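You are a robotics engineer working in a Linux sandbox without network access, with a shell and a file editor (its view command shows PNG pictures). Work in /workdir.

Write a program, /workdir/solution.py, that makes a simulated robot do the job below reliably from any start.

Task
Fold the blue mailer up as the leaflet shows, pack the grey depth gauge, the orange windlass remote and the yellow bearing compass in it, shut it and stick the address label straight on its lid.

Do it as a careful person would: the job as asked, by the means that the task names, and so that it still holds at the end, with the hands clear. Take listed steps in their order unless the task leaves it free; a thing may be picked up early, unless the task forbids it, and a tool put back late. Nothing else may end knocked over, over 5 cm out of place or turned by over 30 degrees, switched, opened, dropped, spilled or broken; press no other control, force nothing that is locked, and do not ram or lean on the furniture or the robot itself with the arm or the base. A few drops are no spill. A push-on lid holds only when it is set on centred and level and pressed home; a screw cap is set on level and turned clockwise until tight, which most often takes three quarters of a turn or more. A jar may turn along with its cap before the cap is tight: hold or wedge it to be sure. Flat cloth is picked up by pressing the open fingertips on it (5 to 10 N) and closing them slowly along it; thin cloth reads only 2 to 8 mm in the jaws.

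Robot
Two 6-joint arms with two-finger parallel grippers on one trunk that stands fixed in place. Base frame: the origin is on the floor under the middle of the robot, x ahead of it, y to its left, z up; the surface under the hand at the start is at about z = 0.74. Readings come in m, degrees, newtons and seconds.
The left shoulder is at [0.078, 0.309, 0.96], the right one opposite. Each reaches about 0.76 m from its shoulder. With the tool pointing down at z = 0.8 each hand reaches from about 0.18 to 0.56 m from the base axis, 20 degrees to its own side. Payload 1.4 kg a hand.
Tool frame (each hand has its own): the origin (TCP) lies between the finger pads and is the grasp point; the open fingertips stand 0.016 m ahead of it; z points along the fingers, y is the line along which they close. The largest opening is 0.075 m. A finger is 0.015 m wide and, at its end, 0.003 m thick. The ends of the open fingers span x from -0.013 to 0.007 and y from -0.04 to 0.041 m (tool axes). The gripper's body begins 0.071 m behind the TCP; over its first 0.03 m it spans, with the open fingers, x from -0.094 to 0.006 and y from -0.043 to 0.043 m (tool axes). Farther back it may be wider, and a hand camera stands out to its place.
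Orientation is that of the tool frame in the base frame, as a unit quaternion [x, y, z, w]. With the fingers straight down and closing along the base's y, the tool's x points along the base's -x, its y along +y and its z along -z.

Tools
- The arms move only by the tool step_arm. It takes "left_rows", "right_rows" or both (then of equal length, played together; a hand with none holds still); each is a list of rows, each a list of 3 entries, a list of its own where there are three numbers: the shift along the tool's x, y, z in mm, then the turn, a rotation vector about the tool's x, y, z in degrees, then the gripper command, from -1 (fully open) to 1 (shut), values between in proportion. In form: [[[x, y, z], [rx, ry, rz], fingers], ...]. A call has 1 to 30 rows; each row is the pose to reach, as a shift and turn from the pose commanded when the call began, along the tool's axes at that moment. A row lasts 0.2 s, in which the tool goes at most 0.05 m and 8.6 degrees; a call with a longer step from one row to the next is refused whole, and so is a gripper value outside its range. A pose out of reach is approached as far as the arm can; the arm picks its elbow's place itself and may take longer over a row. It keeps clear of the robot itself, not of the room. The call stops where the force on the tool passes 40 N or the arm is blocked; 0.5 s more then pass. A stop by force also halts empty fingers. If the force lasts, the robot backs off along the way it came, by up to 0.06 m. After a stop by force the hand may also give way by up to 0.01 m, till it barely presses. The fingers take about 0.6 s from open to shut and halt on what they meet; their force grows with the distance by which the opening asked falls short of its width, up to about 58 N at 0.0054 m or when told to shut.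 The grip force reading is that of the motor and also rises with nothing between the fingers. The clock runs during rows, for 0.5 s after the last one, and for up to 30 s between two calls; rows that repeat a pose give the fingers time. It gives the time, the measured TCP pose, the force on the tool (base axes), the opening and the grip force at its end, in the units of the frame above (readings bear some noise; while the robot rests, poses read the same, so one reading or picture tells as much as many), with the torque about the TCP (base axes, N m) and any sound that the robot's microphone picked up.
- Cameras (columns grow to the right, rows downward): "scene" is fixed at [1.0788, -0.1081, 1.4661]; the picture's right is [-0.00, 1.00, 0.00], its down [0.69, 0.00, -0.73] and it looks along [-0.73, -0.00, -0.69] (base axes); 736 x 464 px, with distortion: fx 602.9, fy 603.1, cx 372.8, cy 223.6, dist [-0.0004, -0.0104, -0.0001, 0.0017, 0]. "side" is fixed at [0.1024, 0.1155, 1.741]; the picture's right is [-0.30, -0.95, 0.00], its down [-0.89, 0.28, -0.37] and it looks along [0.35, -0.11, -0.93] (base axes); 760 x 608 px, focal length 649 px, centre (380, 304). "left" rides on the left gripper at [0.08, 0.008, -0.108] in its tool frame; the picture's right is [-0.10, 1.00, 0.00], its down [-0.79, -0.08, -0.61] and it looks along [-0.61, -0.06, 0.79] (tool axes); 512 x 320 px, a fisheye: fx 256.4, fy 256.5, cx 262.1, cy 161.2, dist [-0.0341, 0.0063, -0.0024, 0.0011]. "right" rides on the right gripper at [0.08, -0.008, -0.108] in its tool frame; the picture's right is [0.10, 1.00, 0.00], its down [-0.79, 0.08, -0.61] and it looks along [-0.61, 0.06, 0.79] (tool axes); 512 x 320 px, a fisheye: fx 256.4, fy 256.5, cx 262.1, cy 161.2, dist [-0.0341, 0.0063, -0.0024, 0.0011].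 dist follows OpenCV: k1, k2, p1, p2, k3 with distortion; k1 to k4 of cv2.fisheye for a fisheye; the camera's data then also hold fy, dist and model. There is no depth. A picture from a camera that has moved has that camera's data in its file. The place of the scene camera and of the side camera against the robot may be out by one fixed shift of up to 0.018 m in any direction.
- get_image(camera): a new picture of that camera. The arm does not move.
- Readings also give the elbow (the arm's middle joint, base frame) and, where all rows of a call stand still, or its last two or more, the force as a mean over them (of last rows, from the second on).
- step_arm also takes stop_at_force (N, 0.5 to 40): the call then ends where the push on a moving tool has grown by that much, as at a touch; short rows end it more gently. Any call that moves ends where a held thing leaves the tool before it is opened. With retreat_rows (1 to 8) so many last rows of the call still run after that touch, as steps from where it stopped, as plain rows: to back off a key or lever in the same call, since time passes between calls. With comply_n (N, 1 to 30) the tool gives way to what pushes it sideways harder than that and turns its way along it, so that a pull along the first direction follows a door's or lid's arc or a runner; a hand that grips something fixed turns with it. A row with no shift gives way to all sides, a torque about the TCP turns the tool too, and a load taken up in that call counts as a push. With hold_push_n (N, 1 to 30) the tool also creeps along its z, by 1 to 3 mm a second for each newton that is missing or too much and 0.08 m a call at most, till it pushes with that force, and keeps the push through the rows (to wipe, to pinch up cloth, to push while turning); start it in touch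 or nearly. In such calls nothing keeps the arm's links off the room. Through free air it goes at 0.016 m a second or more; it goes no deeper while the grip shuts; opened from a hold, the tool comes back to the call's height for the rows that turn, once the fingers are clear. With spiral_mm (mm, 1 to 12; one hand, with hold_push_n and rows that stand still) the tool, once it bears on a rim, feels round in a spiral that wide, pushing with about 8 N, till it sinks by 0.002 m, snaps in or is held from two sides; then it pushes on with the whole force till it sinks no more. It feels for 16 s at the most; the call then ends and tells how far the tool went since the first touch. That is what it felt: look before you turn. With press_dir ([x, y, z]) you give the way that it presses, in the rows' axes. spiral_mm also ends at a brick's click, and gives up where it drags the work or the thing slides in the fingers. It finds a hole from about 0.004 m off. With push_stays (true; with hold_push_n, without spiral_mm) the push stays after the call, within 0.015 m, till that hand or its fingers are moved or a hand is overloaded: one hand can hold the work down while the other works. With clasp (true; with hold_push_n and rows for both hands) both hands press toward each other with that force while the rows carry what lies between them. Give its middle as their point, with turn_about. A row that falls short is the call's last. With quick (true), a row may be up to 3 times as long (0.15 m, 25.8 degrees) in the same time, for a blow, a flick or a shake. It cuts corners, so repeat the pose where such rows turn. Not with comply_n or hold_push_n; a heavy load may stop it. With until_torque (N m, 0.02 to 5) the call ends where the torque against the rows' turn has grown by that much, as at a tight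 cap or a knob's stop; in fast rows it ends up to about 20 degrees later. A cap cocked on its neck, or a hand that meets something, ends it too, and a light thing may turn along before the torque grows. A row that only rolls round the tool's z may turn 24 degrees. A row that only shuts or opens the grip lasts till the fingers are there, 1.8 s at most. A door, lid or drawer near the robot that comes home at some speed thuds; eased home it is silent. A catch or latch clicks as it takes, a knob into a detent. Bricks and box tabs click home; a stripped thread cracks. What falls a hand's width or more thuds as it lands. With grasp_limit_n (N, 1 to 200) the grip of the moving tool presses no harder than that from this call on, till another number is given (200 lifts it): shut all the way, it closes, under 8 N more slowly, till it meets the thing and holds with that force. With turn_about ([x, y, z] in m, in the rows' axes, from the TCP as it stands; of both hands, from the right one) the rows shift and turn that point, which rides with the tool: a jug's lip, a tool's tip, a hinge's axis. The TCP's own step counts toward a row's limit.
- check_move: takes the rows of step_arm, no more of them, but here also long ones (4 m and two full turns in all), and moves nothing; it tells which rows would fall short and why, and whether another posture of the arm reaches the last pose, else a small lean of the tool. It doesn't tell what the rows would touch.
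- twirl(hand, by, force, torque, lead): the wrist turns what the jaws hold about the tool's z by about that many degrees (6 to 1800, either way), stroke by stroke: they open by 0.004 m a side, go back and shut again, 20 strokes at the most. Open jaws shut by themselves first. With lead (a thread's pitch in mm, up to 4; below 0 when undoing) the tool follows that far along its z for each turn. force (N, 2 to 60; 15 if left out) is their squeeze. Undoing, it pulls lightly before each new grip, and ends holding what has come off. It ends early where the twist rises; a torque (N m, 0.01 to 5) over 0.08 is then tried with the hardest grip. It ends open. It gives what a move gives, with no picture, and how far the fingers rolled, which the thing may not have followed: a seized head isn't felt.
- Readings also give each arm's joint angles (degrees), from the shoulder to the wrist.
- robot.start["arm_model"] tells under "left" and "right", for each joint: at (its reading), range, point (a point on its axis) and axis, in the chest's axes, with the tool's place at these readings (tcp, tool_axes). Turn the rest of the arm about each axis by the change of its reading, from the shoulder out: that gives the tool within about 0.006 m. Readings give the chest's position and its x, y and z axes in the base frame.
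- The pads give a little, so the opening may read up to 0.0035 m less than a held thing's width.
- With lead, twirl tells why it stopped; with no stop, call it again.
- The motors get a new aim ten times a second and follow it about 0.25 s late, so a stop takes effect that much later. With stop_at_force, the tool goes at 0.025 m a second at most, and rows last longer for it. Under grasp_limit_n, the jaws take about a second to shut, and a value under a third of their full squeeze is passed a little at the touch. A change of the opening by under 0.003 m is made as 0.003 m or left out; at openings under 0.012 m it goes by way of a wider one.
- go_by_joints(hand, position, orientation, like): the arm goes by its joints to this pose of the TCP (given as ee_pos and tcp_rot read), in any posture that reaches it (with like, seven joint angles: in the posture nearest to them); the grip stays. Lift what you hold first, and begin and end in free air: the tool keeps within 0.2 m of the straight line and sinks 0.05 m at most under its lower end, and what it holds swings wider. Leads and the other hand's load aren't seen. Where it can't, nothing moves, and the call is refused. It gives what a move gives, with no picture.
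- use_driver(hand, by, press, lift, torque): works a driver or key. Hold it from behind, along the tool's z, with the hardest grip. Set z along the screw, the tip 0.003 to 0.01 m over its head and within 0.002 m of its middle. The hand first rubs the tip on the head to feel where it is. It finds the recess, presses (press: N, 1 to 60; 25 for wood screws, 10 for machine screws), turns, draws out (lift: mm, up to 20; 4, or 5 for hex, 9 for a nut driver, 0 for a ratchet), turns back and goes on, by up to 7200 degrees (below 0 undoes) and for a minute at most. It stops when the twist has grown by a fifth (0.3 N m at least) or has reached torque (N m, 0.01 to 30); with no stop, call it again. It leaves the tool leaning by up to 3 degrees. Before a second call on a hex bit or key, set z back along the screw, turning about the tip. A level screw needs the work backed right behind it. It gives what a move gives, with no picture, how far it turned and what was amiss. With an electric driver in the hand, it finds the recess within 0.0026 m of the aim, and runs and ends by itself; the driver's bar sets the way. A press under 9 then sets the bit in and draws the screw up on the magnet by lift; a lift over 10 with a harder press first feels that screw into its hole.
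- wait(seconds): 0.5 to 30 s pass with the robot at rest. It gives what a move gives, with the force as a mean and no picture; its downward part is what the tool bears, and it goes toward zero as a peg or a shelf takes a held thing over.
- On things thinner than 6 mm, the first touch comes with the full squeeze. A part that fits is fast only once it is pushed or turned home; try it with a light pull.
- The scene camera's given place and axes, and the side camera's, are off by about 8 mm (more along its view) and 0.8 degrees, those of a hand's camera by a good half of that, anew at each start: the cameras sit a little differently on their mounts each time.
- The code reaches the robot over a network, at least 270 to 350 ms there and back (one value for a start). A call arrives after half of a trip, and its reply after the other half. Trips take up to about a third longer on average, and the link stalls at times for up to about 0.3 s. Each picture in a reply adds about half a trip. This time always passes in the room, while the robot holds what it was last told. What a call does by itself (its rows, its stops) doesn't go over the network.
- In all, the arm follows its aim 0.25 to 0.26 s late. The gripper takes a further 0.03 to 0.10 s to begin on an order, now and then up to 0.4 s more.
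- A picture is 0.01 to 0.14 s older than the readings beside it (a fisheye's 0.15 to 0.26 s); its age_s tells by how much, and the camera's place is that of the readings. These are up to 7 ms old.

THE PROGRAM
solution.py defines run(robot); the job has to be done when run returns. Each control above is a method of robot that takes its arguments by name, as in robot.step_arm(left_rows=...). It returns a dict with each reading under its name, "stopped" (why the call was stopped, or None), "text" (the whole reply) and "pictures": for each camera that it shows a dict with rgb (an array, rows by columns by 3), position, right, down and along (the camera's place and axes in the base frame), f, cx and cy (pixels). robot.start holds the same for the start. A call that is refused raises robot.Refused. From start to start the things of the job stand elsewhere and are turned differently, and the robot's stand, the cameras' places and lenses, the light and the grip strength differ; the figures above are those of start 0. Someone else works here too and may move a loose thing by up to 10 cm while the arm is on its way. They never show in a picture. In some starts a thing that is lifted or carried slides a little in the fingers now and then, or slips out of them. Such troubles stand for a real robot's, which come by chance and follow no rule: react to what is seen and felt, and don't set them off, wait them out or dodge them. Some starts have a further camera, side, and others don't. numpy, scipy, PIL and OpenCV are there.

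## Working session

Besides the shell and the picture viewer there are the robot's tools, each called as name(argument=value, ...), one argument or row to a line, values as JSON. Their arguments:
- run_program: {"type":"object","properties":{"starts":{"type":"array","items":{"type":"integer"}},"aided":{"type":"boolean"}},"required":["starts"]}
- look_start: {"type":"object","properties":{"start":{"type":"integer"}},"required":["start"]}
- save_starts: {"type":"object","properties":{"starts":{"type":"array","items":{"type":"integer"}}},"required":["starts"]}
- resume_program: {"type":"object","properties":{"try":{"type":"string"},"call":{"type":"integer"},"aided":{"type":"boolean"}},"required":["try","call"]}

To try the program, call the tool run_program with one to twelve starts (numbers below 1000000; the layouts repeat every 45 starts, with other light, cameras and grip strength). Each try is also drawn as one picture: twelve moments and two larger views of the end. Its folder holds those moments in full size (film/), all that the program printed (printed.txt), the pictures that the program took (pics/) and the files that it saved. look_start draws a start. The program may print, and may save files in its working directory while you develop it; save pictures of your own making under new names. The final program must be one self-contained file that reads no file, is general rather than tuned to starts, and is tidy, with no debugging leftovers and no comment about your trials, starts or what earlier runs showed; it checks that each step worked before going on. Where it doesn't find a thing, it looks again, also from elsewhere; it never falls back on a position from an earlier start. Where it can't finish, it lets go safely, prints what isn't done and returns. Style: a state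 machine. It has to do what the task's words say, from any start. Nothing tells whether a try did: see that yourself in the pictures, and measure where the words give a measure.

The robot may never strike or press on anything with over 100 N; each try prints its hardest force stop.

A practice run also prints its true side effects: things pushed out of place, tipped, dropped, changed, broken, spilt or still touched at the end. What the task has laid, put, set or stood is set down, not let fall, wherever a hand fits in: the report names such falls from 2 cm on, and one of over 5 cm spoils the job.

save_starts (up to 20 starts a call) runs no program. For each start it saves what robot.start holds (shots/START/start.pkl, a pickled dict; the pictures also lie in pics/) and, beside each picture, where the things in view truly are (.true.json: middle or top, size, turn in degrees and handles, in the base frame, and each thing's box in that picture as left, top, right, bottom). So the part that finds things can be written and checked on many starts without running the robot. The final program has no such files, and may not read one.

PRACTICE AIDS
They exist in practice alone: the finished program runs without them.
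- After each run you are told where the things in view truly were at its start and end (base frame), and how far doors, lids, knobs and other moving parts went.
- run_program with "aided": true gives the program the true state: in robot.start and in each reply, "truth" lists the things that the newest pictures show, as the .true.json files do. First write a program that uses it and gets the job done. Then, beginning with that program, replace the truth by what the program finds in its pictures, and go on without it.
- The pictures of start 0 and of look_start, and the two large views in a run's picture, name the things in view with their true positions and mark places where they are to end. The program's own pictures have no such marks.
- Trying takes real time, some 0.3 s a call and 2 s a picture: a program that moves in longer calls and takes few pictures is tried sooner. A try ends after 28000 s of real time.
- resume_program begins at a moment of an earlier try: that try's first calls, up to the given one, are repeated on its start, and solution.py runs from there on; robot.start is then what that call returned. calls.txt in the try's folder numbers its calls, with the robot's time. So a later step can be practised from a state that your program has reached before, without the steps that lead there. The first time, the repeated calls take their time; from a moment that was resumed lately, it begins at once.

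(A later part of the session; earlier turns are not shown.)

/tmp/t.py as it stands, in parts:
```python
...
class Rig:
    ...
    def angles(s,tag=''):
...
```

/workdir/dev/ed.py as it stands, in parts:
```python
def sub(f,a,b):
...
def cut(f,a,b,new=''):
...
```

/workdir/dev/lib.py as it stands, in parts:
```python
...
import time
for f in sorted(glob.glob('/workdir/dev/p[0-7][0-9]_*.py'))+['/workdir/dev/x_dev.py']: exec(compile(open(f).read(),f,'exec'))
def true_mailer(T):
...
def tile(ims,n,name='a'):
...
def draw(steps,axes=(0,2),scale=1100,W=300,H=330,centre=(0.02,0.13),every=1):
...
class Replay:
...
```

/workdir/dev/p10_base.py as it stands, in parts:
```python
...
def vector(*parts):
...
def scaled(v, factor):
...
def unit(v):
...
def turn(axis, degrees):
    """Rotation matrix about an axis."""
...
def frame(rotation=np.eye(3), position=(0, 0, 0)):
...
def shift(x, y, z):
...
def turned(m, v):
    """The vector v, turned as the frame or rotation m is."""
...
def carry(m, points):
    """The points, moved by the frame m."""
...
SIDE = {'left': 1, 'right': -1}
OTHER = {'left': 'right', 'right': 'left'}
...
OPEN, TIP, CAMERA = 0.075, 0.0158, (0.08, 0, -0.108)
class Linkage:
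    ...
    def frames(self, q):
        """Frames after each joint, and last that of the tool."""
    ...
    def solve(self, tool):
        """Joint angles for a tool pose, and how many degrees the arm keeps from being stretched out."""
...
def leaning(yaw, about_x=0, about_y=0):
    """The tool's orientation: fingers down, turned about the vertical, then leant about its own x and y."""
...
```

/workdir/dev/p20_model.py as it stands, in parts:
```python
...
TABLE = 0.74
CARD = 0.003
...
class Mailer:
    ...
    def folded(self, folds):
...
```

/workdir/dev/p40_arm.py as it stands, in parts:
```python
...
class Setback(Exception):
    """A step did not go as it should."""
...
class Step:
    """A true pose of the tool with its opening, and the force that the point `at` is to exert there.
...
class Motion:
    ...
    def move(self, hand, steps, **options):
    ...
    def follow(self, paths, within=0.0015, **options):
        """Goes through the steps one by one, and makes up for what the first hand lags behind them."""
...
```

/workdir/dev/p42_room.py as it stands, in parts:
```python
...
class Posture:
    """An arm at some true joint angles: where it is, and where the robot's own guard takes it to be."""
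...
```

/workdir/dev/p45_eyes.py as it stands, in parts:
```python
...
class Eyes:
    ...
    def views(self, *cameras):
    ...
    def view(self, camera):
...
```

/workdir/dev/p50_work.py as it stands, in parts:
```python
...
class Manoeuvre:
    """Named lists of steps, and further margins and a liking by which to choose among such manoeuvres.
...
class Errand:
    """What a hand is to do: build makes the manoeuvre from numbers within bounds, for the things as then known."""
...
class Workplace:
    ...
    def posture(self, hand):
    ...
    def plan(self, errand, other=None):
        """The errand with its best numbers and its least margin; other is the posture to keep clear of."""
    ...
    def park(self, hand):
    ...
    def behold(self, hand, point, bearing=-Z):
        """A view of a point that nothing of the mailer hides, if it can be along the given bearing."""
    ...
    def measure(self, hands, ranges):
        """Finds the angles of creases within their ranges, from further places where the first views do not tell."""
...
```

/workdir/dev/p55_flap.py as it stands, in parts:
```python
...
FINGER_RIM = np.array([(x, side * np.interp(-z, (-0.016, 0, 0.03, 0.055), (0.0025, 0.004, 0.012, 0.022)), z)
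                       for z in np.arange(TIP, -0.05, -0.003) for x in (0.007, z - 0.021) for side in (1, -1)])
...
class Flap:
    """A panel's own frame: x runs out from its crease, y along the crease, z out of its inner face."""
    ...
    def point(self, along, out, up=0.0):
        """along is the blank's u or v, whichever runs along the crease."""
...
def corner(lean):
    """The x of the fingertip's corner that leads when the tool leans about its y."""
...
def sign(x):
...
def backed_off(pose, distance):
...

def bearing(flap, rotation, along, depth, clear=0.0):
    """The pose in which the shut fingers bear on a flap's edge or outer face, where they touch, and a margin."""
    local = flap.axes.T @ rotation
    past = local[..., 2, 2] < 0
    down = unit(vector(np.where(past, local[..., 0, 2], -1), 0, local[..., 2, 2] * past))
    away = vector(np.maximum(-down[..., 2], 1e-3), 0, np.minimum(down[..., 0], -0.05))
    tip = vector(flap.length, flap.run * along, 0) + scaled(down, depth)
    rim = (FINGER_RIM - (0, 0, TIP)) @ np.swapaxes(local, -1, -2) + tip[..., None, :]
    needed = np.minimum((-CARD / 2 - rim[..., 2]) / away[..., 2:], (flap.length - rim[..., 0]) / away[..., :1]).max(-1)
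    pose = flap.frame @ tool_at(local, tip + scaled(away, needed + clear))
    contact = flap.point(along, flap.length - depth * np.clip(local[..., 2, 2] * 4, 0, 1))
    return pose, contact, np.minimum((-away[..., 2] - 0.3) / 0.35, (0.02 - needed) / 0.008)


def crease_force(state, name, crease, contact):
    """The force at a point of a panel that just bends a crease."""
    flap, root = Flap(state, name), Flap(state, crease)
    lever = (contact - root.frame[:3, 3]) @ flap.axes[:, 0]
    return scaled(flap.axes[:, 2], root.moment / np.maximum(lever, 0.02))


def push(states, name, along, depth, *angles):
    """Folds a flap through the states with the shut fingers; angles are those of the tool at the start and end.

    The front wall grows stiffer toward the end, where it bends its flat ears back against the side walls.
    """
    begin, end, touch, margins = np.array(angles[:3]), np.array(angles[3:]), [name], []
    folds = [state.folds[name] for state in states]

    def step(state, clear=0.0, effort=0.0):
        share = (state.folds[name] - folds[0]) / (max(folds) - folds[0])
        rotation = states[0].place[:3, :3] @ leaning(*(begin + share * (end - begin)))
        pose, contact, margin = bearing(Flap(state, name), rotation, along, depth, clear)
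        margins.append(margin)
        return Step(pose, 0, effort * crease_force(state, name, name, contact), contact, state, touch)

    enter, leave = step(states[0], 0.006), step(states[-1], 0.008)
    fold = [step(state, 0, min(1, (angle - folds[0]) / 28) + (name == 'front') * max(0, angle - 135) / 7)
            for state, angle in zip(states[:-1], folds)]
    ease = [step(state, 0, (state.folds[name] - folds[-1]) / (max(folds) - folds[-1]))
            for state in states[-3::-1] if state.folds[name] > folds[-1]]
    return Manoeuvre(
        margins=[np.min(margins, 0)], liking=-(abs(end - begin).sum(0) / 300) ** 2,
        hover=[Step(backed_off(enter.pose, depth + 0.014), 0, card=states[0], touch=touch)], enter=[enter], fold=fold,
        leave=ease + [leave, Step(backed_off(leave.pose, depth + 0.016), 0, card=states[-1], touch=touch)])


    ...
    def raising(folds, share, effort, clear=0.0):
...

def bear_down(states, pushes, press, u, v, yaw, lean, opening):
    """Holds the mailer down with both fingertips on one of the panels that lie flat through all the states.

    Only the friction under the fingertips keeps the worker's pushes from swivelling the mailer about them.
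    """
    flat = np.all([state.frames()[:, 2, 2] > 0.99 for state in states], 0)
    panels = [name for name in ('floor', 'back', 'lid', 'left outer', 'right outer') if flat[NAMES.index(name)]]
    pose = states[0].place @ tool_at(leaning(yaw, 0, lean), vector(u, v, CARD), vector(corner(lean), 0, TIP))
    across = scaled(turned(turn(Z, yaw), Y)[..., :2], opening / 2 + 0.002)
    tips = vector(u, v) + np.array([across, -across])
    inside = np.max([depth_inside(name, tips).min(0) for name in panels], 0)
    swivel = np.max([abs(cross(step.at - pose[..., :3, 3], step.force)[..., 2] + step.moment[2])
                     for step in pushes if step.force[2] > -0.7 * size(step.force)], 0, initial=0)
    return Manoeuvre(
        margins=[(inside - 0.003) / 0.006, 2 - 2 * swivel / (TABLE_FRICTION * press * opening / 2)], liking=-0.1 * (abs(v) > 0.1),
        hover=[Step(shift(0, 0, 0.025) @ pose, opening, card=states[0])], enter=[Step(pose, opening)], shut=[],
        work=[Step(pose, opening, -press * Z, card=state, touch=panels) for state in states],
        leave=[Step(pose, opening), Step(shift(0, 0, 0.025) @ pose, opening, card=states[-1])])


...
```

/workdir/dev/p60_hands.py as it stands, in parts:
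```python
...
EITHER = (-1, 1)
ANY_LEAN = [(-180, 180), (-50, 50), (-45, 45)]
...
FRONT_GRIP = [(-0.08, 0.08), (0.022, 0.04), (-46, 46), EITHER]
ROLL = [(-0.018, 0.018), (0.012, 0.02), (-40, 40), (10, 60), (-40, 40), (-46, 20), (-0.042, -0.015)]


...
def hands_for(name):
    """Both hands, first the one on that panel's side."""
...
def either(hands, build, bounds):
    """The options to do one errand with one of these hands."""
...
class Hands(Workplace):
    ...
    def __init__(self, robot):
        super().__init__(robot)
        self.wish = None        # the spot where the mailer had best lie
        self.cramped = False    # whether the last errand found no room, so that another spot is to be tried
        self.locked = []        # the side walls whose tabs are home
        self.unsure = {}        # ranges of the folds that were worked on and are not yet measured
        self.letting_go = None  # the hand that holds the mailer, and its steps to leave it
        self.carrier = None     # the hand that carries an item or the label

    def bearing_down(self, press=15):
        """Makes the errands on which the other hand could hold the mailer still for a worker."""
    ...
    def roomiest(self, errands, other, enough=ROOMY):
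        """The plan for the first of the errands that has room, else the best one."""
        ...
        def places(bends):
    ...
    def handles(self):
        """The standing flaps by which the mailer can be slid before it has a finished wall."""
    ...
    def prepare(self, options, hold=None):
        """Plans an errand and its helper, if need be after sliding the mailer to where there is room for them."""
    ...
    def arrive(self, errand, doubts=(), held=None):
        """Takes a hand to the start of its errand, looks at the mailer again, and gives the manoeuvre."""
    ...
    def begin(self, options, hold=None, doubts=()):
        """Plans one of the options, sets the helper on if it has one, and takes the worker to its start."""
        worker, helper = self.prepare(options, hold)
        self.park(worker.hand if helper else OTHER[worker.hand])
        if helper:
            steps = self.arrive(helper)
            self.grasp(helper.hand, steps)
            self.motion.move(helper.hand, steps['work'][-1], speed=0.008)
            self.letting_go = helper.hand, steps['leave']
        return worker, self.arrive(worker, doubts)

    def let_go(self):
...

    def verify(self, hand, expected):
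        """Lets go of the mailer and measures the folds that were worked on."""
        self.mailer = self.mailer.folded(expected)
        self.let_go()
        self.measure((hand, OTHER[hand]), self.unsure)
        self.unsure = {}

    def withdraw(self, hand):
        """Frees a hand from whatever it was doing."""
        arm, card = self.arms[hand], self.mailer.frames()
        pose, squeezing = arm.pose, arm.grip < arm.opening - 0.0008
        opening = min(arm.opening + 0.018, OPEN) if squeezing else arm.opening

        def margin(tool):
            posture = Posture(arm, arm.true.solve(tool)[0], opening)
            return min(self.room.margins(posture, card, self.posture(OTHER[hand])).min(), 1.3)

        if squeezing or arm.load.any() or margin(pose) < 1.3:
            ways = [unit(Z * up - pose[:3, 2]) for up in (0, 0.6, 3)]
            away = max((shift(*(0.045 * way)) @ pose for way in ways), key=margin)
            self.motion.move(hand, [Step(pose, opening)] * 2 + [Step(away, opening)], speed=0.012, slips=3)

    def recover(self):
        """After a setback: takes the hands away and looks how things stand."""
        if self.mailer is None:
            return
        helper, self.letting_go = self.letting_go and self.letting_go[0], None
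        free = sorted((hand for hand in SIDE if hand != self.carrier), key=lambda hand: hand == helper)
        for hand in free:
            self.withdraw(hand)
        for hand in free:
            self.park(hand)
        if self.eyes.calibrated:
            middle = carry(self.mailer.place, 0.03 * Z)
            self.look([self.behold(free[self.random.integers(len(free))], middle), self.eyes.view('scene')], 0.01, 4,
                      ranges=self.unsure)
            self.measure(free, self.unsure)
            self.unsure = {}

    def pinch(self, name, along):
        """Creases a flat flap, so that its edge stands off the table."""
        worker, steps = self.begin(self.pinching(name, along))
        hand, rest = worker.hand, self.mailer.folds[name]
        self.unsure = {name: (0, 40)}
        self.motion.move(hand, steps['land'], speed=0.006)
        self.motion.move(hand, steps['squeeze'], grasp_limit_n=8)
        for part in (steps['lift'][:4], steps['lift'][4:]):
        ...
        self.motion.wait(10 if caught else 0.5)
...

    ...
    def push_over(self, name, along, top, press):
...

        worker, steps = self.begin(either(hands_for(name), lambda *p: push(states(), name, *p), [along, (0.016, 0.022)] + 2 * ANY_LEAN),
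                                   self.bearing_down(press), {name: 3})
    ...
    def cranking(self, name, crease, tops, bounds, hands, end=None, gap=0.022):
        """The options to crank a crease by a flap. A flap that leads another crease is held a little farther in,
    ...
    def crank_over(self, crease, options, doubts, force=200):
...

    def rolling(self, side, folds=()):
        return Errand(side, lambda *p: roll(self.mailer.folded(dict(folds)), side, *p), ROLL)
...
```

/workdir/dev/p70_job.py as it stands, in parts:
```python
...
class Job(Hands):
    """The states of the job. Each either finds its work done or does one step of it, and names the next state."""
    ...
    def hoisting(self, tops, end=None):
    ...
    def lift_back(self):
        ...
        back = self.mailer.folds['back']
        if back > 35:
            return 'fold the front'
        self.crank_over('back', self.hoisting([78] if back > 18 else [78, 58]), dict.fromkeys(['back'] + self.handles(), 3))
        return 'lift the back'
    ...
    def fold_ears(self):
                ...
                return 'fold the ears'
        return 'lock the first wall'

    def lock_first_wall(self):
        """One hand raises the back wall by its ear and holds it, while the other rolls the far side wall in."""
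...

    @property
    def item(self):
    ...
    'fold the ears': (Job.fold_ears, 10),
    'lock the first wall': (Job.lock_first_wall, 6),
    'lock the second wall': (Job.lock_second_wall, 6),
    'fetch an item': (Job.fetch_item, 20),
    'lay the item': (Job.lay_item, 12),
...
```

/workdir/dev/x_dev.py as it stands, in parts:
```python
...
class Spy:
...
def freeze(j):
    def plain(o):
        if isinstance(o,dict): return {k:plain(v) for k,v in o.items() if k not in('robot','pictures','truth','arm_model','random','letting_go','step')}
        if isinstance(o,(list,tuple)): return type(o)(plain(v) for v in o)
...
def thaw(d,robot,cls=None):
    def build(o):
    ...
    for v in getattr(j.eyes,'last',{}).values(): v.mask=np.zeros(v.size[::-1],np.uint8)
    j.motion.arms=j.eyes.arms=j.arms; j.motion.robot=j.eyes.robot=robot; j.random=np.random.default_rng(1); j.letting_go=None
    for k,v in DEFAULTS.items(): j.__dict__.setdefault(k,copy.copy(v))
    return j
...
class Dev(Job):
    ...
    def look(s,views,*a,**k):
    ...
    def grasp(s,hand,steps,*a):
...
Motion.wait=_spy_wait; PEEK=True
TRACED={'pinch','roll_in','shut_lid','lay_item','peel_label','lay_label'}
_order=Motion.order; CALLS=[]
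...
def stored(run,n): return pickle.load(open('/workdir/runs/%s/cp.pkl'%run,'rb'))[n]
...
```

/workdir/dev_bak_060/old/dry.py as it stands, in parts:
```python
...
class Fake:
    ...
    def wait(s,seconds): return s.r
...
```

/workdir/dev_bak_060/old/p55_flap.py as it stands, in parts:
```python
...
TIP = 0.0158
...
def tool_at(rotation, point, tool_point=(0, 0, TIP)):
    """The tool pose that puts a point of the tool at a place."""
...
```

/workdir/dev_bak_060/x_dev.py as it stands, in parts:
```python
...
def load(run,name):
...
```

```bash
cd /workdir; cat dev/util.py | head -30; cat dev/dry.py
```

```text
import json,glob,pickle,os
import numpy as np, cv2
from scipy.spatial.transform import Rotation as Rot
np.set_printoptions(precision=4,suppress=True,linewidth=200)
def truth(i):
    T={}
    for f in glob.glob(f'/workdir/shots/{i}/pics/*.true.json'):
        for t in json.load(open(f))['things']: T[t['name']]=t
    return T
def start(i): return pickle.load(open(f'/workdir/shots/{i}/start.pkl','rb'))
def loadpic(path):
    d=json.load(open(path[:-4]+'.json'))
    d={k:(np.array(v) if isinstance(v,list) else v) for k,v in d.items()}
    d['rgb']=cv2.imread(path)[:,:,::-1].copy()
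    return d
def save(name,rgb): cv2.imwrite('/workdir/v/'+name+'.png',np.ascontiguousarray(rgb[:,:,::-1]) if rgb.ndim==3 else rgb)
def gam(im,g=0.6): return (255*(im/255.)**g).astype(np.uint8)
def proj(c,P):
    R=np.array([c['right'],c['down'],c['along']]); X=(np.asarray(P)-c['position'])@R.T
    fx=c['f']; fy=c.get('fy',fx); d=c.get('dist')
    if c.get('model')=='fisheye':
        r=np.hypot(X[...,0],X[...,1])+1e-12; t=np.arctan2(r,X[...,2]); t2=t*t
        s=t*(1+t2*(d[0]+t2*(d[1]+t2*(d[2]+t2*d[3]))))/r
        x,y=X[...,0]*s,X[...,1]*s
    else:
        x,y=X[...,0]/X[...,2],X[...,1]/X[...,2]
        if d is not None:
            r2=x*x+y*y; k=1+r2*(d[0]+r2*(d[1]+r2*d[4]))
            x,y=x*k+2*d[2]*x*y+d[3]*(r2+2*x*x), y*k+d[2]*(r2+2*y*y)+2*d[3]*x*y
    return np.stack([fx*x+c['cx'],fy*y+c['cy']],-1)
from lib import *
import multiprocessing as mp, sys
TH=pickle.load(open('things.pkl','rb')); PEEK=False
class Nobody:
    dry=1
    class Refused(Exception): pass
    def __init__(s,i): s.start=start(i)
def order(s,tool,**k):
    s.robot.n+=1; s.reply=dict(s.reply,stopped=None,text='')
    for h,a in s.arms.items():
        if tool=='step_arm' and h+'_rows' in k:
            a.reading=a.goal.copy(); j=s.robot.job
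            a.opening=max(a.grip,a.opening if j.carrier==h and a.grip==0 and j.item else 0)
            if k.get('rate')==1.5: s.clicks+=1
Motion.order=order
_play=Motion.play
def play(s,paths,**k):
    _play(s,paths,**k)
    for h,p in paths.items():
        if p[-1].told!=p[-1].opening: s.arms[h].opening=float(p[-1].opening)
    if k.get('rate')==1.5: s.clicks+=1
Motion.play=play
class F:
    quality=1
    def shows(s,n): return True
class Dry(Dev):
    def survey(j):
        i=j.i=I[0]; T=truth(i); B,m,L,q,c=TH[i]
        j.mailer=Mailer(on_table((*T['blue mailer']['centre'][:2],T['blue mailer']['yaw']+90))); j.eyes.calibrated=True
        for h in SIDE:
            v=j.eyes.last[h]=View(j.eyes.robot.start['pictures'][h]); v.camera=h; v.nominal=inverse(j.arms[h].nominal.tool(j.arms[h].reading))@v.pose
        j.eyes.view=lambda c:j.eyes.imagine(c,j.arms[c].pose) if c in SIDE else None
        if i in(3,16,21): L=frame(np.eye(3),({3:.69,16:.635,21:.635}[i],-.05,TABLE))
        j.note('board',B); j.note('leaflet',L); t=T['address label']; j.note('label',frame(turn(Z,t['yaw']+90),(*t['centre'][:2],FEEDER_TOP)))
        for n in ITEMS: j.note(n,frame(turn(Z,T[n]['yaw']),(*T[n]['centre'][:2],BOARD_TOP)))
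        j.wish=vector(0.385,min(B[1,3]-0.34,-0.06),5)
        if len(sys.argv)>3:
            j.mailer=Mailer(on_table((.37,min(B[1,3]-.25,0),0)),{n:90. for n in NAMES[1:] if 'wing' not in n and n not in('lid','tuck')}|{'front':88,'back':88.5,'left top':80,'right top':80,'left inner':100,'right inner':100}); j.locked=list(SIDE); return 'lock the second wall'
        return 'crease the flaps'
    def look(j,views,*a,**k): f=F(); f.views=views; return f
    def sight(j,name,views): j.note(name,j.places[name]); return True
    def grasp(j,hand,steps,force=25,thinnest=0): Job.grasp(j,hand,steps,force,-1)
refine=lambda views,shape,place,*a,**k:(place,1)
freeze=lambda j:None
I=[0]; OUT=[None]
def P(*a): LINES.append(' '.join(str(x) for x in a)); print(LINES[-1],file=OUT[0],flush=True)
import lib; lib.P=P; lib.refine=refine; lib.freeze=freeze; lib.PEEK=False
def one(i):
    I[0]=i; LINES.clear(); t=time.process_time(); OUT[0]=open('/workdir/dev/dry/%d.txt'%i,'w')
    j,state,sets=drive(Nobody(i),cls=Dry,until=sys.argv[2] if len(sys.argv)>2 else 'done',patience=5)
    return '%d %s calls %d slides %d cpu %.0f %s'%(i,state,j.motion.robot.n,sum('slide True' in l for l in LINES),time.process_time()-t,sets)
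if __name__=='__main__':
    with mp.Pool(2) as pool:
        for r in pool.imap(one,eval(sys.argv[1])): print(r,flush=True)
```

View /workdir/start0/pics/000_side.png

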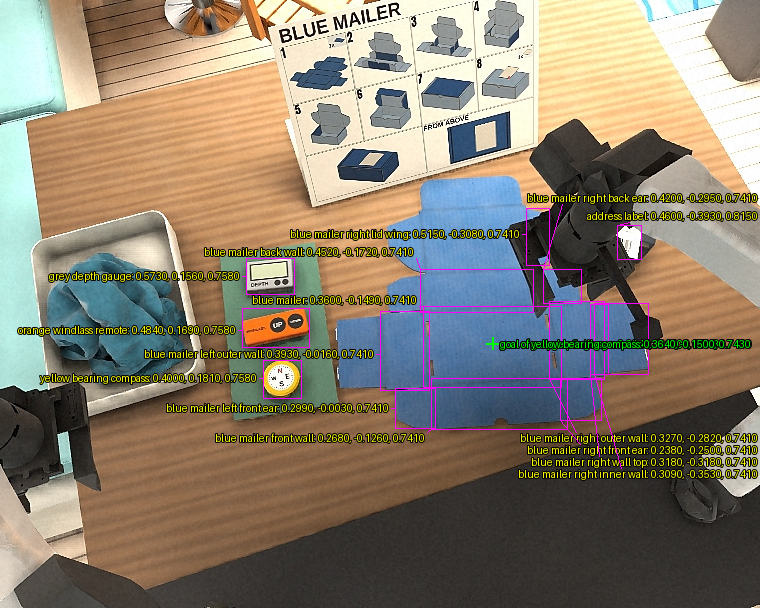

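```bash
cd /workdir/dev; cp -r /workdir/dev /workdir/dev_bak_063 2>/dev/null; for s in 1 5 6 8 9 10 12; do echo "s$s: $(grep -m2 'lock the' ../runs/063_start$s/trace.txt | head -1 | cut -c1-170)"; done; for s in 4 13; do grep -A7 'lift the back' ../runs/063_start$s/trace.txt | grep -E 'lift|held|bk=' | cut -c1-150; done; cat p45_eyes.py | sed -n 1,75p
```

```text
s1: # 419 lock the first wall t880 cpu92 | fr=86 RfrE=88 bk=37 LfrE=87 Rinner=18 LbkE=88 Linner=11
s5: # 407 lock the first wall t817 cpu78 | RfrE=86 LfrE=88 bk=37 Rinner=18 RbkE=87 Linner=13 LbkE=87
s6: # 646 lock the first wall t1188 cpu125 | bk=39 fr=86 RbkE=84 RfrE=87 lid=3 LfrE=86 Rinner=11 Linner=13
s8: # 405 lock the first wall t786 cpu105 | fr=86 bk=37 RfrE=88 RbkE=86 LfrE=88 LbkE=88 Linner=12 Rinner=20
s9: # 483 lock the first wall t934 cpu115 | bk=36 fr=87 RfrE=88 lid=-2 Rinner=18 Linner=14 LfrE=87
s10: # 479 lock the first wall t920 cpu110 | RfrE=87 Rinner=16 fr=86 RbkE=87 LbkE=88 Linner=13 bk=36 LfrE=87
s12: # 493 lock the first wall t988 cpu107 | fr=86 LfrE=86 bk=36 LbkE=88 RfrE=87 Linner=11 RbkE=88 Rinner=19
# 226 lift the back t422 cpu26 | Rinner=18 RbkE=86 LbkE=88 Linner=18
   246 held bk=53.5 l op 38.1 lag 6.4 F [-1.  1. 17.] r op 1.9 lag 5.3 F [2. 0. 1.]
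   250 look rs q0.77 (0.404 -0.133 16) bk=24 | 
# 250 lift the back t472 cpu29 | Rinner=18 RbkE=86 LbkE=88 Linner=18 bk=24
   275 held bk=77.3 l op 44.0 lag 4.9 F [ 1.  0. 16.] r op 1.9 lag 5.5 F [2. 0. 4.]
   279 look rs q0.84 (0.403 -0.134 15) bk=38 | 
# 279 lift the back t524 cpu32 | Rinner=18 RbkE=86 LbkE=88 Linner=18 bk=38
# 279 fold the front t524 cpu32 | Rinner=18 RbkE=86 LbkE=88 Linner=18 bk=38
# 301 fold the front t562 cpu33 | Rinner=18 RbkE=86 fr=5 LbkE=88 Linner=18 bk=37
# 201 lift the back t386 cpu27 | Linner=18 LbkE=88 Rinner=16
  SETBACK 214 stopped in row 4 (left hand): the arm was blocked (hand on something outside); the commanded pose is now the measured one lift_back/cran
# 223 lift the back t422 cpu30 | Linner=18 LbkE=88 Rinner=16
   245 held bk=53.3 l op 34.9 lag 8.5 F [-0.  1. 16.] r op 2.2 lag 3.6 F [3. 0. 2.]
   249 look rs q0.80 (0.436 -0.213 22) bk=24 | 
# 249 lift the back t476 cpu34 | Linner=18 LbkE=88 bk=24 Rinner=16
   275 held bk=78.0 l op 42.8 lag 7.9 F [ 1. -2. 14.] r op 2.2 lag 7.8 F [4. 1. 1.]
   279 look rs q0.82 (0.434 -0.215 20) bk=38 | 
# 279 lift the back t527 cpu36 | Linner=18 LbkE=88 bk=38 Rinner=16
# 279 fold the front t527 cpu36 | Linner=18 LbkE=88 bk=38 Rinner=16
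   296 held fr=31.6 r op 63.7 lag 1.9 F [-1. -1. 18.]
# 300 fold the front t572 cpu38 | fr=13 Linner=17 LbkE=88 bk=37 Rinner=16


# ---------------------------------------------------------------- looking

def own_hand_mask(view, tool, opening):
    """Where a hand camera's picture shows the hand itself, or nothing."""
    finger = np.array([(0.007, 0, 0.016), (0.007, 0.003, 0.016), (-0.005, 0, 0.016), (-0.005, 0.003, 0.016),
                       (0.007, 0.007, -0.018), (0.007, 0.022, -0.055), (0.007, 0.022, -0.068), (0.007, 0, -0.068),
                       (-0.05, 0, -0.033), (-0.094, 0, -0.05), (-0.094, 0, -0.068)]) + (0, opening / 2, 0)
    palm = np.array([(x, y, z) for x in (-0.094, 0.008) for y in (-0.05, 0, 0.05) for z in (-0.062, -0.1)])
    mask = np.zeros(view.rgb.shape[:2], np.uint8)
    for part in (finger, finger * (1, -1, 1), palm):
        cv2.fillConvexPoly(mask, cv2.convexHull(view.project(carry(tool, part)).round().astype(np.int32)), 1)
    rim = cv2.morphologyEx((view.smooth.max(2) < 14).astype(np.uint8), cv2.MORPH_OPEN, np.ones((5, 5), np.uint8))
    rim[:, 70:-70] = 0
    return cv2.dilate(mask | rim, np.ones((7, 7), np.uint8))


class Eyes:
    """Takes pictures with the cameras' corrected places, and calibrates the arms and cameras on the flat blank."""

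    ERROR_DOUBT = np.array([(1, 1, 1, 3, 2.5, 2.5), (0, 0.05, 0.12, 0.2, 0.2, 0)])
    STAND_DOUBT = np.array([0.01, 0.008, 0.006, 0.01, 0.02, 0.001])
    MOUNT_DOUBT = np.array([0.004, 0.004, 0.008, 0.007, 0.007, 0.007])

    def __init__(self, motion):
        self.robot, self.arms = motion.robot, motion.arms
        self.fixed = {name: None for name in self.robot.start['pictures'] if name not in SIDE}
        self.calibrated, self.last = False, {}

    def arms_before(self, camera):
        margin = (0, 0, 0, 0.008 if self.calibrated else 0.02)
        return np.vstack([arm_balls(arm.true.frames(arm.joints), arm.opening) + margin
                          for hand, arm in self.arms.items() if hand != camera])

    def views(self, *cameras):
        return [self.view(camera) for camera in cameras]

    def view(self, camera):
        view = self.last[camera] = View(self.robot.get_image(camera=camera)['pictures'][camera])
        view.camera, view.robot = camera, self.arms_before(camera)
        if camera in SIDE:
            arm = self.arms[camera]
            arm.seen = np.zeros(6)
            view.reading = arm.reading
            view.nominal = inverse(arm.nominal.tool(arm.reading)) @ view.pose
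            view.pose = arm.pose @ view.nominal @ arm.mount
            view.mask = own_hand_mask(view, arm.pose, arm.opening)
            view.slack = (joint_twists(arm.true.frames(arm.joints)).T * np.radians(SLACK) if self.calibrated
                          else free_twists(view.eye, 0.012, 3))
        elif self.fixed[camera] is None:
            view.slack = free_twists(view.eye, 0.008, 0.6)
        else:
            view.pose, view.slack = self.fixed[camera], free_twists(view.eye, 0.001, 0.1)
        return view

    def imagine(self, hand, tool):
        """A view, but for its picture, as a hand's camera would have it."""
        view = copy.copy(self.last[hand])
        view.pose, view.robot = tool @ view.nominal @ self.arms[hand].mount, self.arms_before(hand)
        return view

    def learn(self, fit):
        """Keeps what a fit shows of where each hand is."""
        for k, view in enumerate(fit.views):
            if view.camera in SIDE and abs(view.reading - self.arms[view.camera].reading).max() < 0.5:
                self.arms[view.camera].seen = SLACK * fit.x[fit.part(2 + k)]

    def calibrate(self, place, views):
        """Finds the joints' errors, the cameras' places and the blank's place, which it returns."""
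        sights, fits = [], [Fit(Mailer(place), [view], np.zeros((6, 0)), {}, rounds=11) for view in views]
        views = [fit.views[0] for fit in fits]
        for view, fit in zip(views, fits):
            if view.camera in SIDE and fit.quality > 0.5:
                doubt = view.slack @ np.linalg.inv(fit.information[-6:, -6:] + np.eye(6)) @ view.slack.T
```

```bash
cd /workdir/dev; cat > /tmp/e1.py <<'EOF'
from ed import *
f='p55_flap.py'
cut(f,"def bearing(flap","def crease_force",'''def bearing(flap, rotation, along, depth, clear=0.0):
    """The pose in which the shut fingers bear on a flap's edge or outer face, where they touch, a margin, and the
    way that their side runs there. They reach past the edge by depth, or as far as the table lets them."""
    local = flap.axes.T @ rotation
    past = local[..., 2, 2] < 0
    down = unit(vector(np.where(past, local[..., 0, 2], -1), 0, local[..., 2, 2] * past))
    away = vector(np.maximum(-down[..., 2], 1e-3), 0, np.minimum(down[..., 0], -0.05))
    rim = (FINGER_RIM - (0, 0, TIP)) @ np.swapaxes(local, -1, -2)

    def touching(reach):
        tip = vector(flap.length, flap.run * along, 0) + scaled(down, reach)
        points = rim + tip[..., None, :]
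        needed = np.minimum((-CARD / 2 - points[..., 2]) / away[..., 2:], (flap.length - points[..., 0]) / away[..., :1]).max(-1)
        return tip + scaled(away, needed + clear), needed

    (short, _), (tip, needed) = touching(depth - 0.008), touching(depth)
    ramp = turned(flap.axes, unit(tip - short))
    sunk = TABLE - 0.001 - carry(flap.frame, tip)[..., 2] - (rim @ flap.axes[2]).min(-1)
    pose = frame(position=scaled(ramp, np.maximum(sunk, 0) / np.minimum(ramp[..., 2], -0.3))) @ flap.frame @ tool_at(local, tip)
    contact = flap.point(along, flap.length - depth * np.clip(local[..., 2, 2] * 4, 0, 1))
    return pose, contact, np.minimum((-away[..., 2] - 0.3) / 0.35, (0.02 - needed) / 0.008), ramp


''')
cut(f,"def push(states","def bear_down",'''def push(states, name, crease, along, depth, *angles):
    """Folds a crease through the states, the shut fingers behind a flap; angles are those of the tool at the start and end.

    A flap that leads another crease curls up by itself unless the fingers come under it at a shallow slope.
    The front wall grows stiffer toward the end, where it bends its flat ears back against the side walls.
    """
    begin, end, touch, margins, ramps = np.array(angles[:3]), np.array(angles[3:]), [name], [], []
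    folds = [state.folds[crease] for state in states]

    def step(state, clear=0.0, effort=0.0):
        share = (state.folds[crease] - folds[0]) / (max(folds) - folds[0])
        rotation = states[0].place[:3, :3] @ leaning(*(begin + share * (end - begin)))
        pose, contact, margin, ramp = bearing(Flap(state, name), rotation, along, depth, clear)
        margins.append(margin), ramps.append(ramp[..., 2])
        return Step(pose, 0, effort * crease_force(state, name, crease, contact), contact, state, touch)

    enter, leave = step(states[0], 0.006), step(states[-1], 0.008)
    fold = [step(state, 0, min(1, (angle - folds[0]) / 28) + (name == 'front') * max(0, angle - 135) / 7)
            for state, angle in zip(states[:-1], folds)]
    ease = [step(state, 0, (state.folds[crease] - folds[-1]) / (max(folds) - folds[-1]))
            for state in states[-3::-1] if state.folds[crease] > folds[-1]]
    shallow = (ramps[0] + 0.92) / 0.16 if name != crease else 2
    return Manoeuvre(
        margins=[np.min(margins, 0), shallow], liking=-(abs(end - begin).sum(0) / 300) ** 2,
        hover=[Step(backed_off(enter.pose, depth + 0.014), 0, card=states[0], touch=touch)], enter=[enter], fold=fold,
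        leave=ease + [leave, Step(backed_off(leave.pose, depth + 0.016), 0, card=states[-1], touch=touch)])


def wall_parts(side):
    return [side + part for part in (' outer', ' top', ' inner')]


def roll(mailer, side, along, lean, tilt):
    """Rolls a raised side wall over the ears and squeezes it shut; one finger leads it and the other backs it.

    The leading fingertip first pushes close to the narrow top strip, so that both of the strip's creases give.
    Their springs then share the bend, which takes the tabs down into their slots.
    """
    outer, top, inner = touch = wall_parts(side)
    flip, base, gap = SIDE[side], Flap(mailer.folded({outer: 0}), outer), 0.034
    rest = np.array([mailer.folds[name] for name in touch])

    def state(folds):
        return mailer.folded(dict(zip(touch, folds)))

    def turned_by(degrees):
        return base.axes @ turn(Y, degrees) @ leaning(-90 * flip, 0, lean)

    def leading(folds, out, push, opening=gap, clear=0.0):
        folds = np.maximum(folds, rest)
        card = state(folds)
        flap = Flap(card, inner)
        contact = flap.point(along, out, -CARD / 2 - clear)
        pose = tool_at(turned_by(np.maximum(tilt, min(112 - folds.sum(), 48))), contact,
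                       vector(corner(lean), -flip * (opening / 2 + np.interp(folds.sum(), (150, 190), (0.003, 0.001))), TIP))
        return Step(pose, opening, push * unit(flap.axes[:, 2] - 0.3 * (folds.sum() > 160) * base.axes[:, 0]), contact, card, touch)

    def combing(height, share, folds, opening=gap, down=0.0, told=None, cant=0.0):
        back = base.point(along, CARD / 2, height - CARD / 2)
        pose = tool_at(turned_by(share * tilt - cant), back, vector(corner(lean), flip * opening / 2, TIP))
        return Step(pose, opening, -down * Z - 0.8 * (told is None) * base.axes[:, 0], None, state(folds), touch, told)

    enter, home, thick = leading(rest, 0.016, 0, 0.048, 0.007), (90, 85, 95), 0.0098
    bend = [leading((angle, 0, rest[2] + 3), 0.016, push, opening) for angle, push, opening in
            ((0, 0, 0.048), (60, 0.4, 0.041), (75, 0.7, gap))]
    bend += [leading(folds, out, push) for folds, out, push in (
        ((90, 6, 28), 0.016, 1.8), ((90, 14, 38), 0.016, 3.6), ((90, 30, 43), 0.016, 3.6), ((90, 48, 46), 0.018, 3.2),
        ((90, 64, 48), 0.024, 2.6))]
    return Manoeuvre(
        liking=-((lean + 25) / 50) ** 2 - ((tilt - 24) / 25) ** 2 + 5 * along, snug=0.3,
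        hover=[Step(backed_off(enter.pose, 0.035), enter.opening, card=mailer, touch=touch)], enter=[enter], bend=bend,
        comb=[combing(height, share, folds, down=down) for height, share, folds, down in (
            (0.048, 0.7, (90, 80, 50), 3), (0.042, 0.3, (90, 95, 50), 4), (0.03, 0, (90, 98, 52), 4), (0.015, 0, (90, 98, 58), 3))],
        squeeze=[combing(0.015, 0, folds, opening, 1, cant=1) for opening, folds in ((0.025, (90, 90, 75)), (0.017, home))],
        shut=[combing(0.015, 0, home, thick, told=0, cant=cant) for cant in (1, 1, 5, 5)],
        drag=[combing(height, 0, home, thick, down, 0, 2) for height, down in ((0.015, 0), (0.013, 8), (0.009, 14))],
        leave=[combing(height, 0, home, 0.026, told=0.026) for height in (0.012, 0.012, 0.09)])


def seat(mailer, side, along, flip, askew, lean, opening):
    """Presses on the top of a rolled wall with both fingertips, each across it."""
    touch = wall_parts(side) + [side + ' front ear', side + ' back ear']
    ridge = Flap(mailer, side + ' top').point(along, 0.0045, -CARD / 2)
    rotation = mailer.place[:3, :3] @ leaning(90 * sign(flip) + askew, 0, lean)

    def step(up=0.0, force=0.0):
        return Step(tool_at(rotation, ridge + up * Z), opening, -force * Z, None, mailer, touch)

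    return Manoeuvre(
        liking=-(askew / 25) ** 2 - (lean / 20) ** 2 - (along / 0.03) ** 2 + 8 * opening,
        hover=[step(0.02)], enter=[step(0.002)], work=[step(0, 6), step(-0.001, 18), step(-0.002, 28)], leave=[step(), step(0.03)])


''')
f='p60_hands.py'
sub(f,"ROLL = [(-0.018, 0.018), (0.012, 0.02), (-40, 40), (10, 60), (-40, 40), (-46, 20), (-0.042, -0.015)]\n",
"""ANY_PUSH = [(0.016, 0.022)] + 2 * [(-180, 180), (-58, 58), (-45, 45)]
INNER_GRIP = [(-0.045, 0.045), (0.025, 0.052), (-100, 100), EITHER]
ROLL = [(-0.03, 0.025), (-45, 10), (14, 30)]
SEAT = [(-0.02, 0.02), EITHER, (-25, 25), (-14, 14), (0.004, 0.05)]
""")
sub(f,"""        self.letting_go = None  # the hand that holds the mailer, and its steps to leave it
        self.carrier = None     # the hand that carries an item or the label
""","""        self.letting_go = None  # the hand that helps with one errand, and its steps to leave the mailer
        self.hoist = None       # the hand that holds the back wall up, its step to do so, and its steps to leave
        self.carrier = None     # the hand that carries an item or the label

    def free_hands(self, first='left'):
        busy = self.hoist[0] if self.hoist else self.carrier
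        return [hand for hand in (first, OTHER[first]) if hand != busy]
""")
sub(f,'''        worker, helper = self.prepare(options, hold)
        self.park(worker.hand if helper else OTHER[worker.hand])
''','''        if self.hoist:
            worker = self.roomiest([errand for errand, *_ in options if errand.hand != self.hoist[0]], self.posture(self.hoist[0]))
            if worker.margin < 0.05:
                self.cramped = True
                raise Setback('there is no room beside the hand that holds the back wall')
            return worker, self.arrive(worker, doubts)
        worker, helper = self.prepare(options, hold)
        self.park(worker.hand if helper else OTHER[worker.hand])
''')
sub(f,"""    def verify(self, hand""","""    def lower_hoist(self):
        if self.hoist:
            (hand, _, steps), self.hoist = self.hoist, None
            self.letting_go = hand, steps
        self.let_go()

    def verify(self, hand""")
sub(f,"self.measure((hand, OTHER[hand]), self.unsure)","self.measure(self.free_hands(hand), self.unsure)")
cut(f,"    def withdraw(self","    def pinch(self",'''    def withdraw(self, hand):
        """Frees a hand from whatever it was doing, far enough for its fingers to be clear of a wall between them."""
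        arm, card = self.arms[hand], self.mailer.frames()
        pose, squeezing = arm.pose, arm.grip < arm.opening - 0.0008
        opening = min(arm.opening + 0.018, OPEN) if squeezing else arm.opening

        def margin(tool):
            joints, stretch = arm.true.solve(tool)
            margins = self.room.margins(Posture(arm, joints, opening), card, self.posture(OTHER[hand]))
            return min(margins.min(), stretch / 5, 1.3)

        if squeezing or arm.load.any() or margin(pose) < 1.3 or carry(pose, (0, 0, TIP))[2] < TABLE + 0.075:
            ways = [length * unit(Z * up - pose[:3, 2]) for length in (0.08, 0.045) for up in (0, 0.6, 3)]
            away = max((shift(*way) @ pose for way in ways), key=margin)
            self.motion.move(hand, [Step(pose, opening)] * 3 + [Step(away, opening)], speed=0.012, slips=3, grasp_limit_n=200)

    def recover(self):
        """After a setback: takes the hands away and looks how things stand."""
        if self.mailer is None:
            return
        helper, self.letting_go = self.letting_go and self.letting_go[0], None
        if self.hoist and (self.cramped or self.arms[self.hoist[0]].opening < 0.001):
            helper, self.hoist = self.hoist[0], None
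            self.unsure['back'] = (30, 90)
        if self.hoist:
            self.motion.move(*self.hoist[:2], speed=0.008, slips=3)
        free = self.free_hands(OTHER[helper or 'right'])
        for hand in free:
            self.withdraw(hand)
        for hand in free:
            self.park(hand)
        if self.eyes.calibrated:
            middle = carry(self.mailer.place, 0.03 * Z)
            self.look([self.behold(free[self.random.integers(len(free))], middle), self.eyes.view('scene')], 0.01, 4,
                      ranges=self.unsure)
            self.measure(free, self.unsure)
            self.unsure = {}

''')
sub(f,"lambda *p: push(states(), name, *p), [along, (0.016, 0.022)] + 2 * ANY_LEAN),","lambda *p: push(states(), name, name, *p), [along] + ANY_PUSH),")
cut(f,"    def rolling(self",None,'''    def raising(self, side, folds=()):
        def states():
            mailer = self.mailer.folded(dict(folds))
            rest = np.array([mailer.folds[name] for name in wall_parts(side)])
            bends = [(angle, rest[1] + 5 * give, rest[2] + 11 * give) for angle, give in
                     ((7, 0.4), (18, 0.8), (32, 1), (48, 1), (64, 1), (80, 1), (88, 1)) if angle > rest[0] + 4]
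            return [mailer] + [mailer.folded(dict(zip(wall_parts(side), bend))) for bend in bends + [(48, *rest[1:])]]

        return Errand(side, lambda *p: push(states(), side + ' inner', side + ' outer', *p), [(-0.035, 0.035)] + ANY_PUSH)

    def rolling(self, side, folds=()):
        return Errand(side, lambda *p: roll(self.mailer.folded(dict(folds)), side, *p), ROLL)

    def raise_side(self, side):
        """Creases a side wall by pushing its inner wall up."""
        outer, top, inner = wall_parts(side)
        steps = self.begin([[self.raising(side)]], self.bearing_down(), {inner: 3})[1]
        self.unsure = {outer: (0, 70), inner: (0, 80)}
        self.motion.move(side, steps['enter'], speed=0.012)
        self.motion.move(side, steps['fold'], speed=0.008)
        self.motion.wait(4)
        self.motion.move(side, steps['leave'], speed=0.015)
        self.verify(side, {outer: 45, inner: self.mailer.folds[inner] + 2})

    def roll_side(self, side):
        outer, top, inner = wall_parts(side)
        steps = self.begin([[self.rolling(side)]], self.bearing_down(), {outer: 3, inner: 3})[1]
        self.unsure, clicks = {outer: (30, 90), inner: (10, 110)}, self.motion.clicks
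        self.motion.move(side, steps['enter'] + steps['bend'][:3], speed=0.01, grasp_limit_n=200)
        self.motion.follow({side: steps['bend'][3:]}, 0.004, speed=0.006, slips=3)
        self.mailer = self.mailer.folded({top: 54})
        self.motion.follow({side: steps['comb']}, 0.004, speed=0.006, slips=3)
        self.motion.wait(8)
        self.motion.follow({side: steps['squeeze']}, 0.003, speed=0.004, slips=3)
        for shut in (steps['shut'][:2], steps['shut'][2:]):
            if self.motion.clicks == clicks:
                self.motion.move(side, shut, slips=3, grasp_limit_n=40)
        for step in steps['drag']:
            if self.motion.clicks == clicks:
                self.motion.move(side, [step] * 2, speed=0.002, slips=3, grasp_limit_n=6)
        self.motion.move(side, steps['leave'], speed=0.012, slips=3, grasp_limit_n=200)
        self.check_lock(side, clicks)

    def seat_side(self, side):
        clicks, options = self.motion.clicks, either(hands_for(side), lambda *p: seat(self.mailer, side, *p), SEAT)
        worker, steps = self.begin(options, doubts={side + ' outer': 2})
        self.unsure = {side + ' outer': (30, 90), side + ' inner': (10, 110)}
        self.motion.move(worker.hand, steps['enter'], speed=0.008)
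        for step in steps['work']:
            self.motion.move(worker.hand, [step] * 2, speed=0.003)
        self.motion.move(worker.hand, steps['leave'], speed=0.01)
        self.check_lock(side, clicks)

    def check_lock(self, side, clicks):
        """Takes a wall as locked if its tabs have clicked, and else measures how it stands."""
        standing = dict(zip(wall_parts(side), (90, 82, 98)))
        if self.motion.clicks == clicks:
            self.verify(side, standing)
            if self.mailer.folds[side + ' outer'] < 82:
                self.mailer = self.mailer.folded({side + ' top': 54, side + ' inner': 62})
            return
        self.locked.append(side)
        self.unsure = {}
        self.mailer = self.mailer.folded(standing | {side + ' front ear': 90, side + ' back ear': 90, 'front': 88.5, 'back': 89})
        self.lower_hoist()
        self.look(self.eyes.views(*SIDE, 'scene'), 0.008, 4, {'lid': 3})
''')
f='p70_job.py'
sub(f,"if back > 35:","if back > 41:")
sub(f,"self.hoisting([78] if back > 18 else [78, 58])","self.hoisting([90, 84] if back > 18 else [90, 84, 58])")
sub(f,"return 'lock the first wall'\n\n    def lock_first_wall","return 'lock the walls'\n\n    def lock_first_wall")
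cut(f,"    def lock_first_wall","    @property",'''    def hoist_back(self):
        """One hand raises the back wall by its ear and holds it, so that the other can roll the far side wall in."""
        top = 89.5 - 0.4 * self.mailer.folds['lid']
        options = [[hoist, self.raising(side, {'back': 90}), self.rolling(side, {'back': 90, side + ' outer': 45})]
                   for hoist, in self.hoisting([top], top) for side in [OTHER[hoist.hand]]]
        options.sort(key=lambda option: -self.mailer.folds[option[1].hand + ' outer'] // 25)
        worker, steps = self.begin(options, self.bearing_down(), dict.fromkeys(['back'] + self.handles(), 3))
        hand, last = worker.hand, steps['work'][-1]
        self.grasp(hand, steps, 200)
        self.unsure = {'back': (30, 90)}
        self.motion.move(hand, steps['work'])
        hold = Step(last.pose, CARD, -8 * Z, told=0, moment=last.moment)
        self.motion.move(hand, [hold] * 2)
        self.mailer = self.mailer.folded({'back': 88})
        self.let_go()
        self.look(self.eyes.views(OTHER[hand], 'scene'), doubts={'back': 3, 'lid': 3})
        if self.mailer.folds['back'] < 84:
            raise Setback('the back wall is not upright')
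        self.hoist, self.unsure = (hand, hold, steps['leave']), {}
        return 'lock the walls'

    def lock_walls(self):
        if self.locked:
            self.wish = vector(0.37, min(self.places['board'][1, 3] - 0.23, 0), 0)
        if len(self.locked) == 2:
            return 'fetch an item'
        if not self.locked and not self.hoist:
            return 'hoist the back'
        side = OTHER[self.locked[0] if self.locked else self.hoist[0]]
        outer, top, inner = (self.mailer.folds[name] for name in wall_parts(side))
        if outer > 82 and top + inner > 165:
            self.seat_side(side)
        elif outer > 30:
            self.roll_side(side)
        elif inner < 42:
            self.raise_side(side)
        else:
            options = self.cranking(side + ' inner', side + ' outer', (86, 72), INNER_GRIP, [side])
            self.crank_over(side + ' outer', options, {side + ' inner': 3}, 25)
        return 'lock the walls'

''')
sub(f,"""    'lock the first wall': (Job.lock_first_wall, 6),
    'lock the second wall': (Job.lock_second_wall, 6),
""","""    'hoist the back': (Job.hoist_back, 6),
    'lock the walls': (Job.lock_walls, 24),
""")
f='x_dev.py'
sub(f,"'random','letting_go','step')","'random','letting_go','step','hoist')")
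sub(f,"j.letting_go=None\n","j.letting_go=None; j.hoist=None\n")
sub(f,"TRACED={'pinch','roll_in','shut_lid'","TRACED={'pinch','roll_side','seat_side','raise_side','shut_lid'")
sub('dry.py',"return 'lock the second wall'","return 'lock the walls'")
sub('dry.py',"    if k.get('rate')==1.5: s.clicks+=1\nMotion.play","    if k.get('grasp_limit_n')==6: s.clicks+=1\nMotion.play")
EOF
python3 /tmp/e1.py && cat > t44.py <<'EOF'
from lib import *
import sys
run,n=sys.argv[1],int(sys.argv[2])
state,d=stored(run,n); j=thaw(d,Replay({}))
ims=[]
for side in sys.argv[3:]:
    e=j.plan(j.raising(side,{'back':90})); print(side,'raise',e.margin.round(2),e.numbers.round(3),j.margins(side,e.build(*e.numbers[:,None]))[0].round(1))
    M=e(); ims+=draw(M['enter']+M['fold'][1::2],(1,2),1300,200,260,(SIDE[side]*0.18,0.085))
    e=j.plan(j.rolling(side,{'back':90,side+' outer':45})); print(side,'roll',e.margin.round(2),e.numbers.round(3),j.margins(side,e.build(*e.numbers[:,None]))[0].round(1))
    M=e(); ims+=draw(M['enter']+M['bend'][2:]+M['comb']+M['shut'][:1],(1,2),1600,200,260,(SIDE[side]*0.125,0.075))
tile(ims,6)
EOF
export OMP_NUM_THREADS=1 OPENBLAS_NUM_THREADS=1; python3 t44.py 063_start5 407 left
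```

```text
Traceback (most recent call last):
  File "/tmp/e1.py", line 1, in <module>
    from ed import *
ModuleNotFoundError: No module named 'ed'
python3.13: can't open file '/workdir/dev/t44.py': [Errno 2] No such file or directory
```

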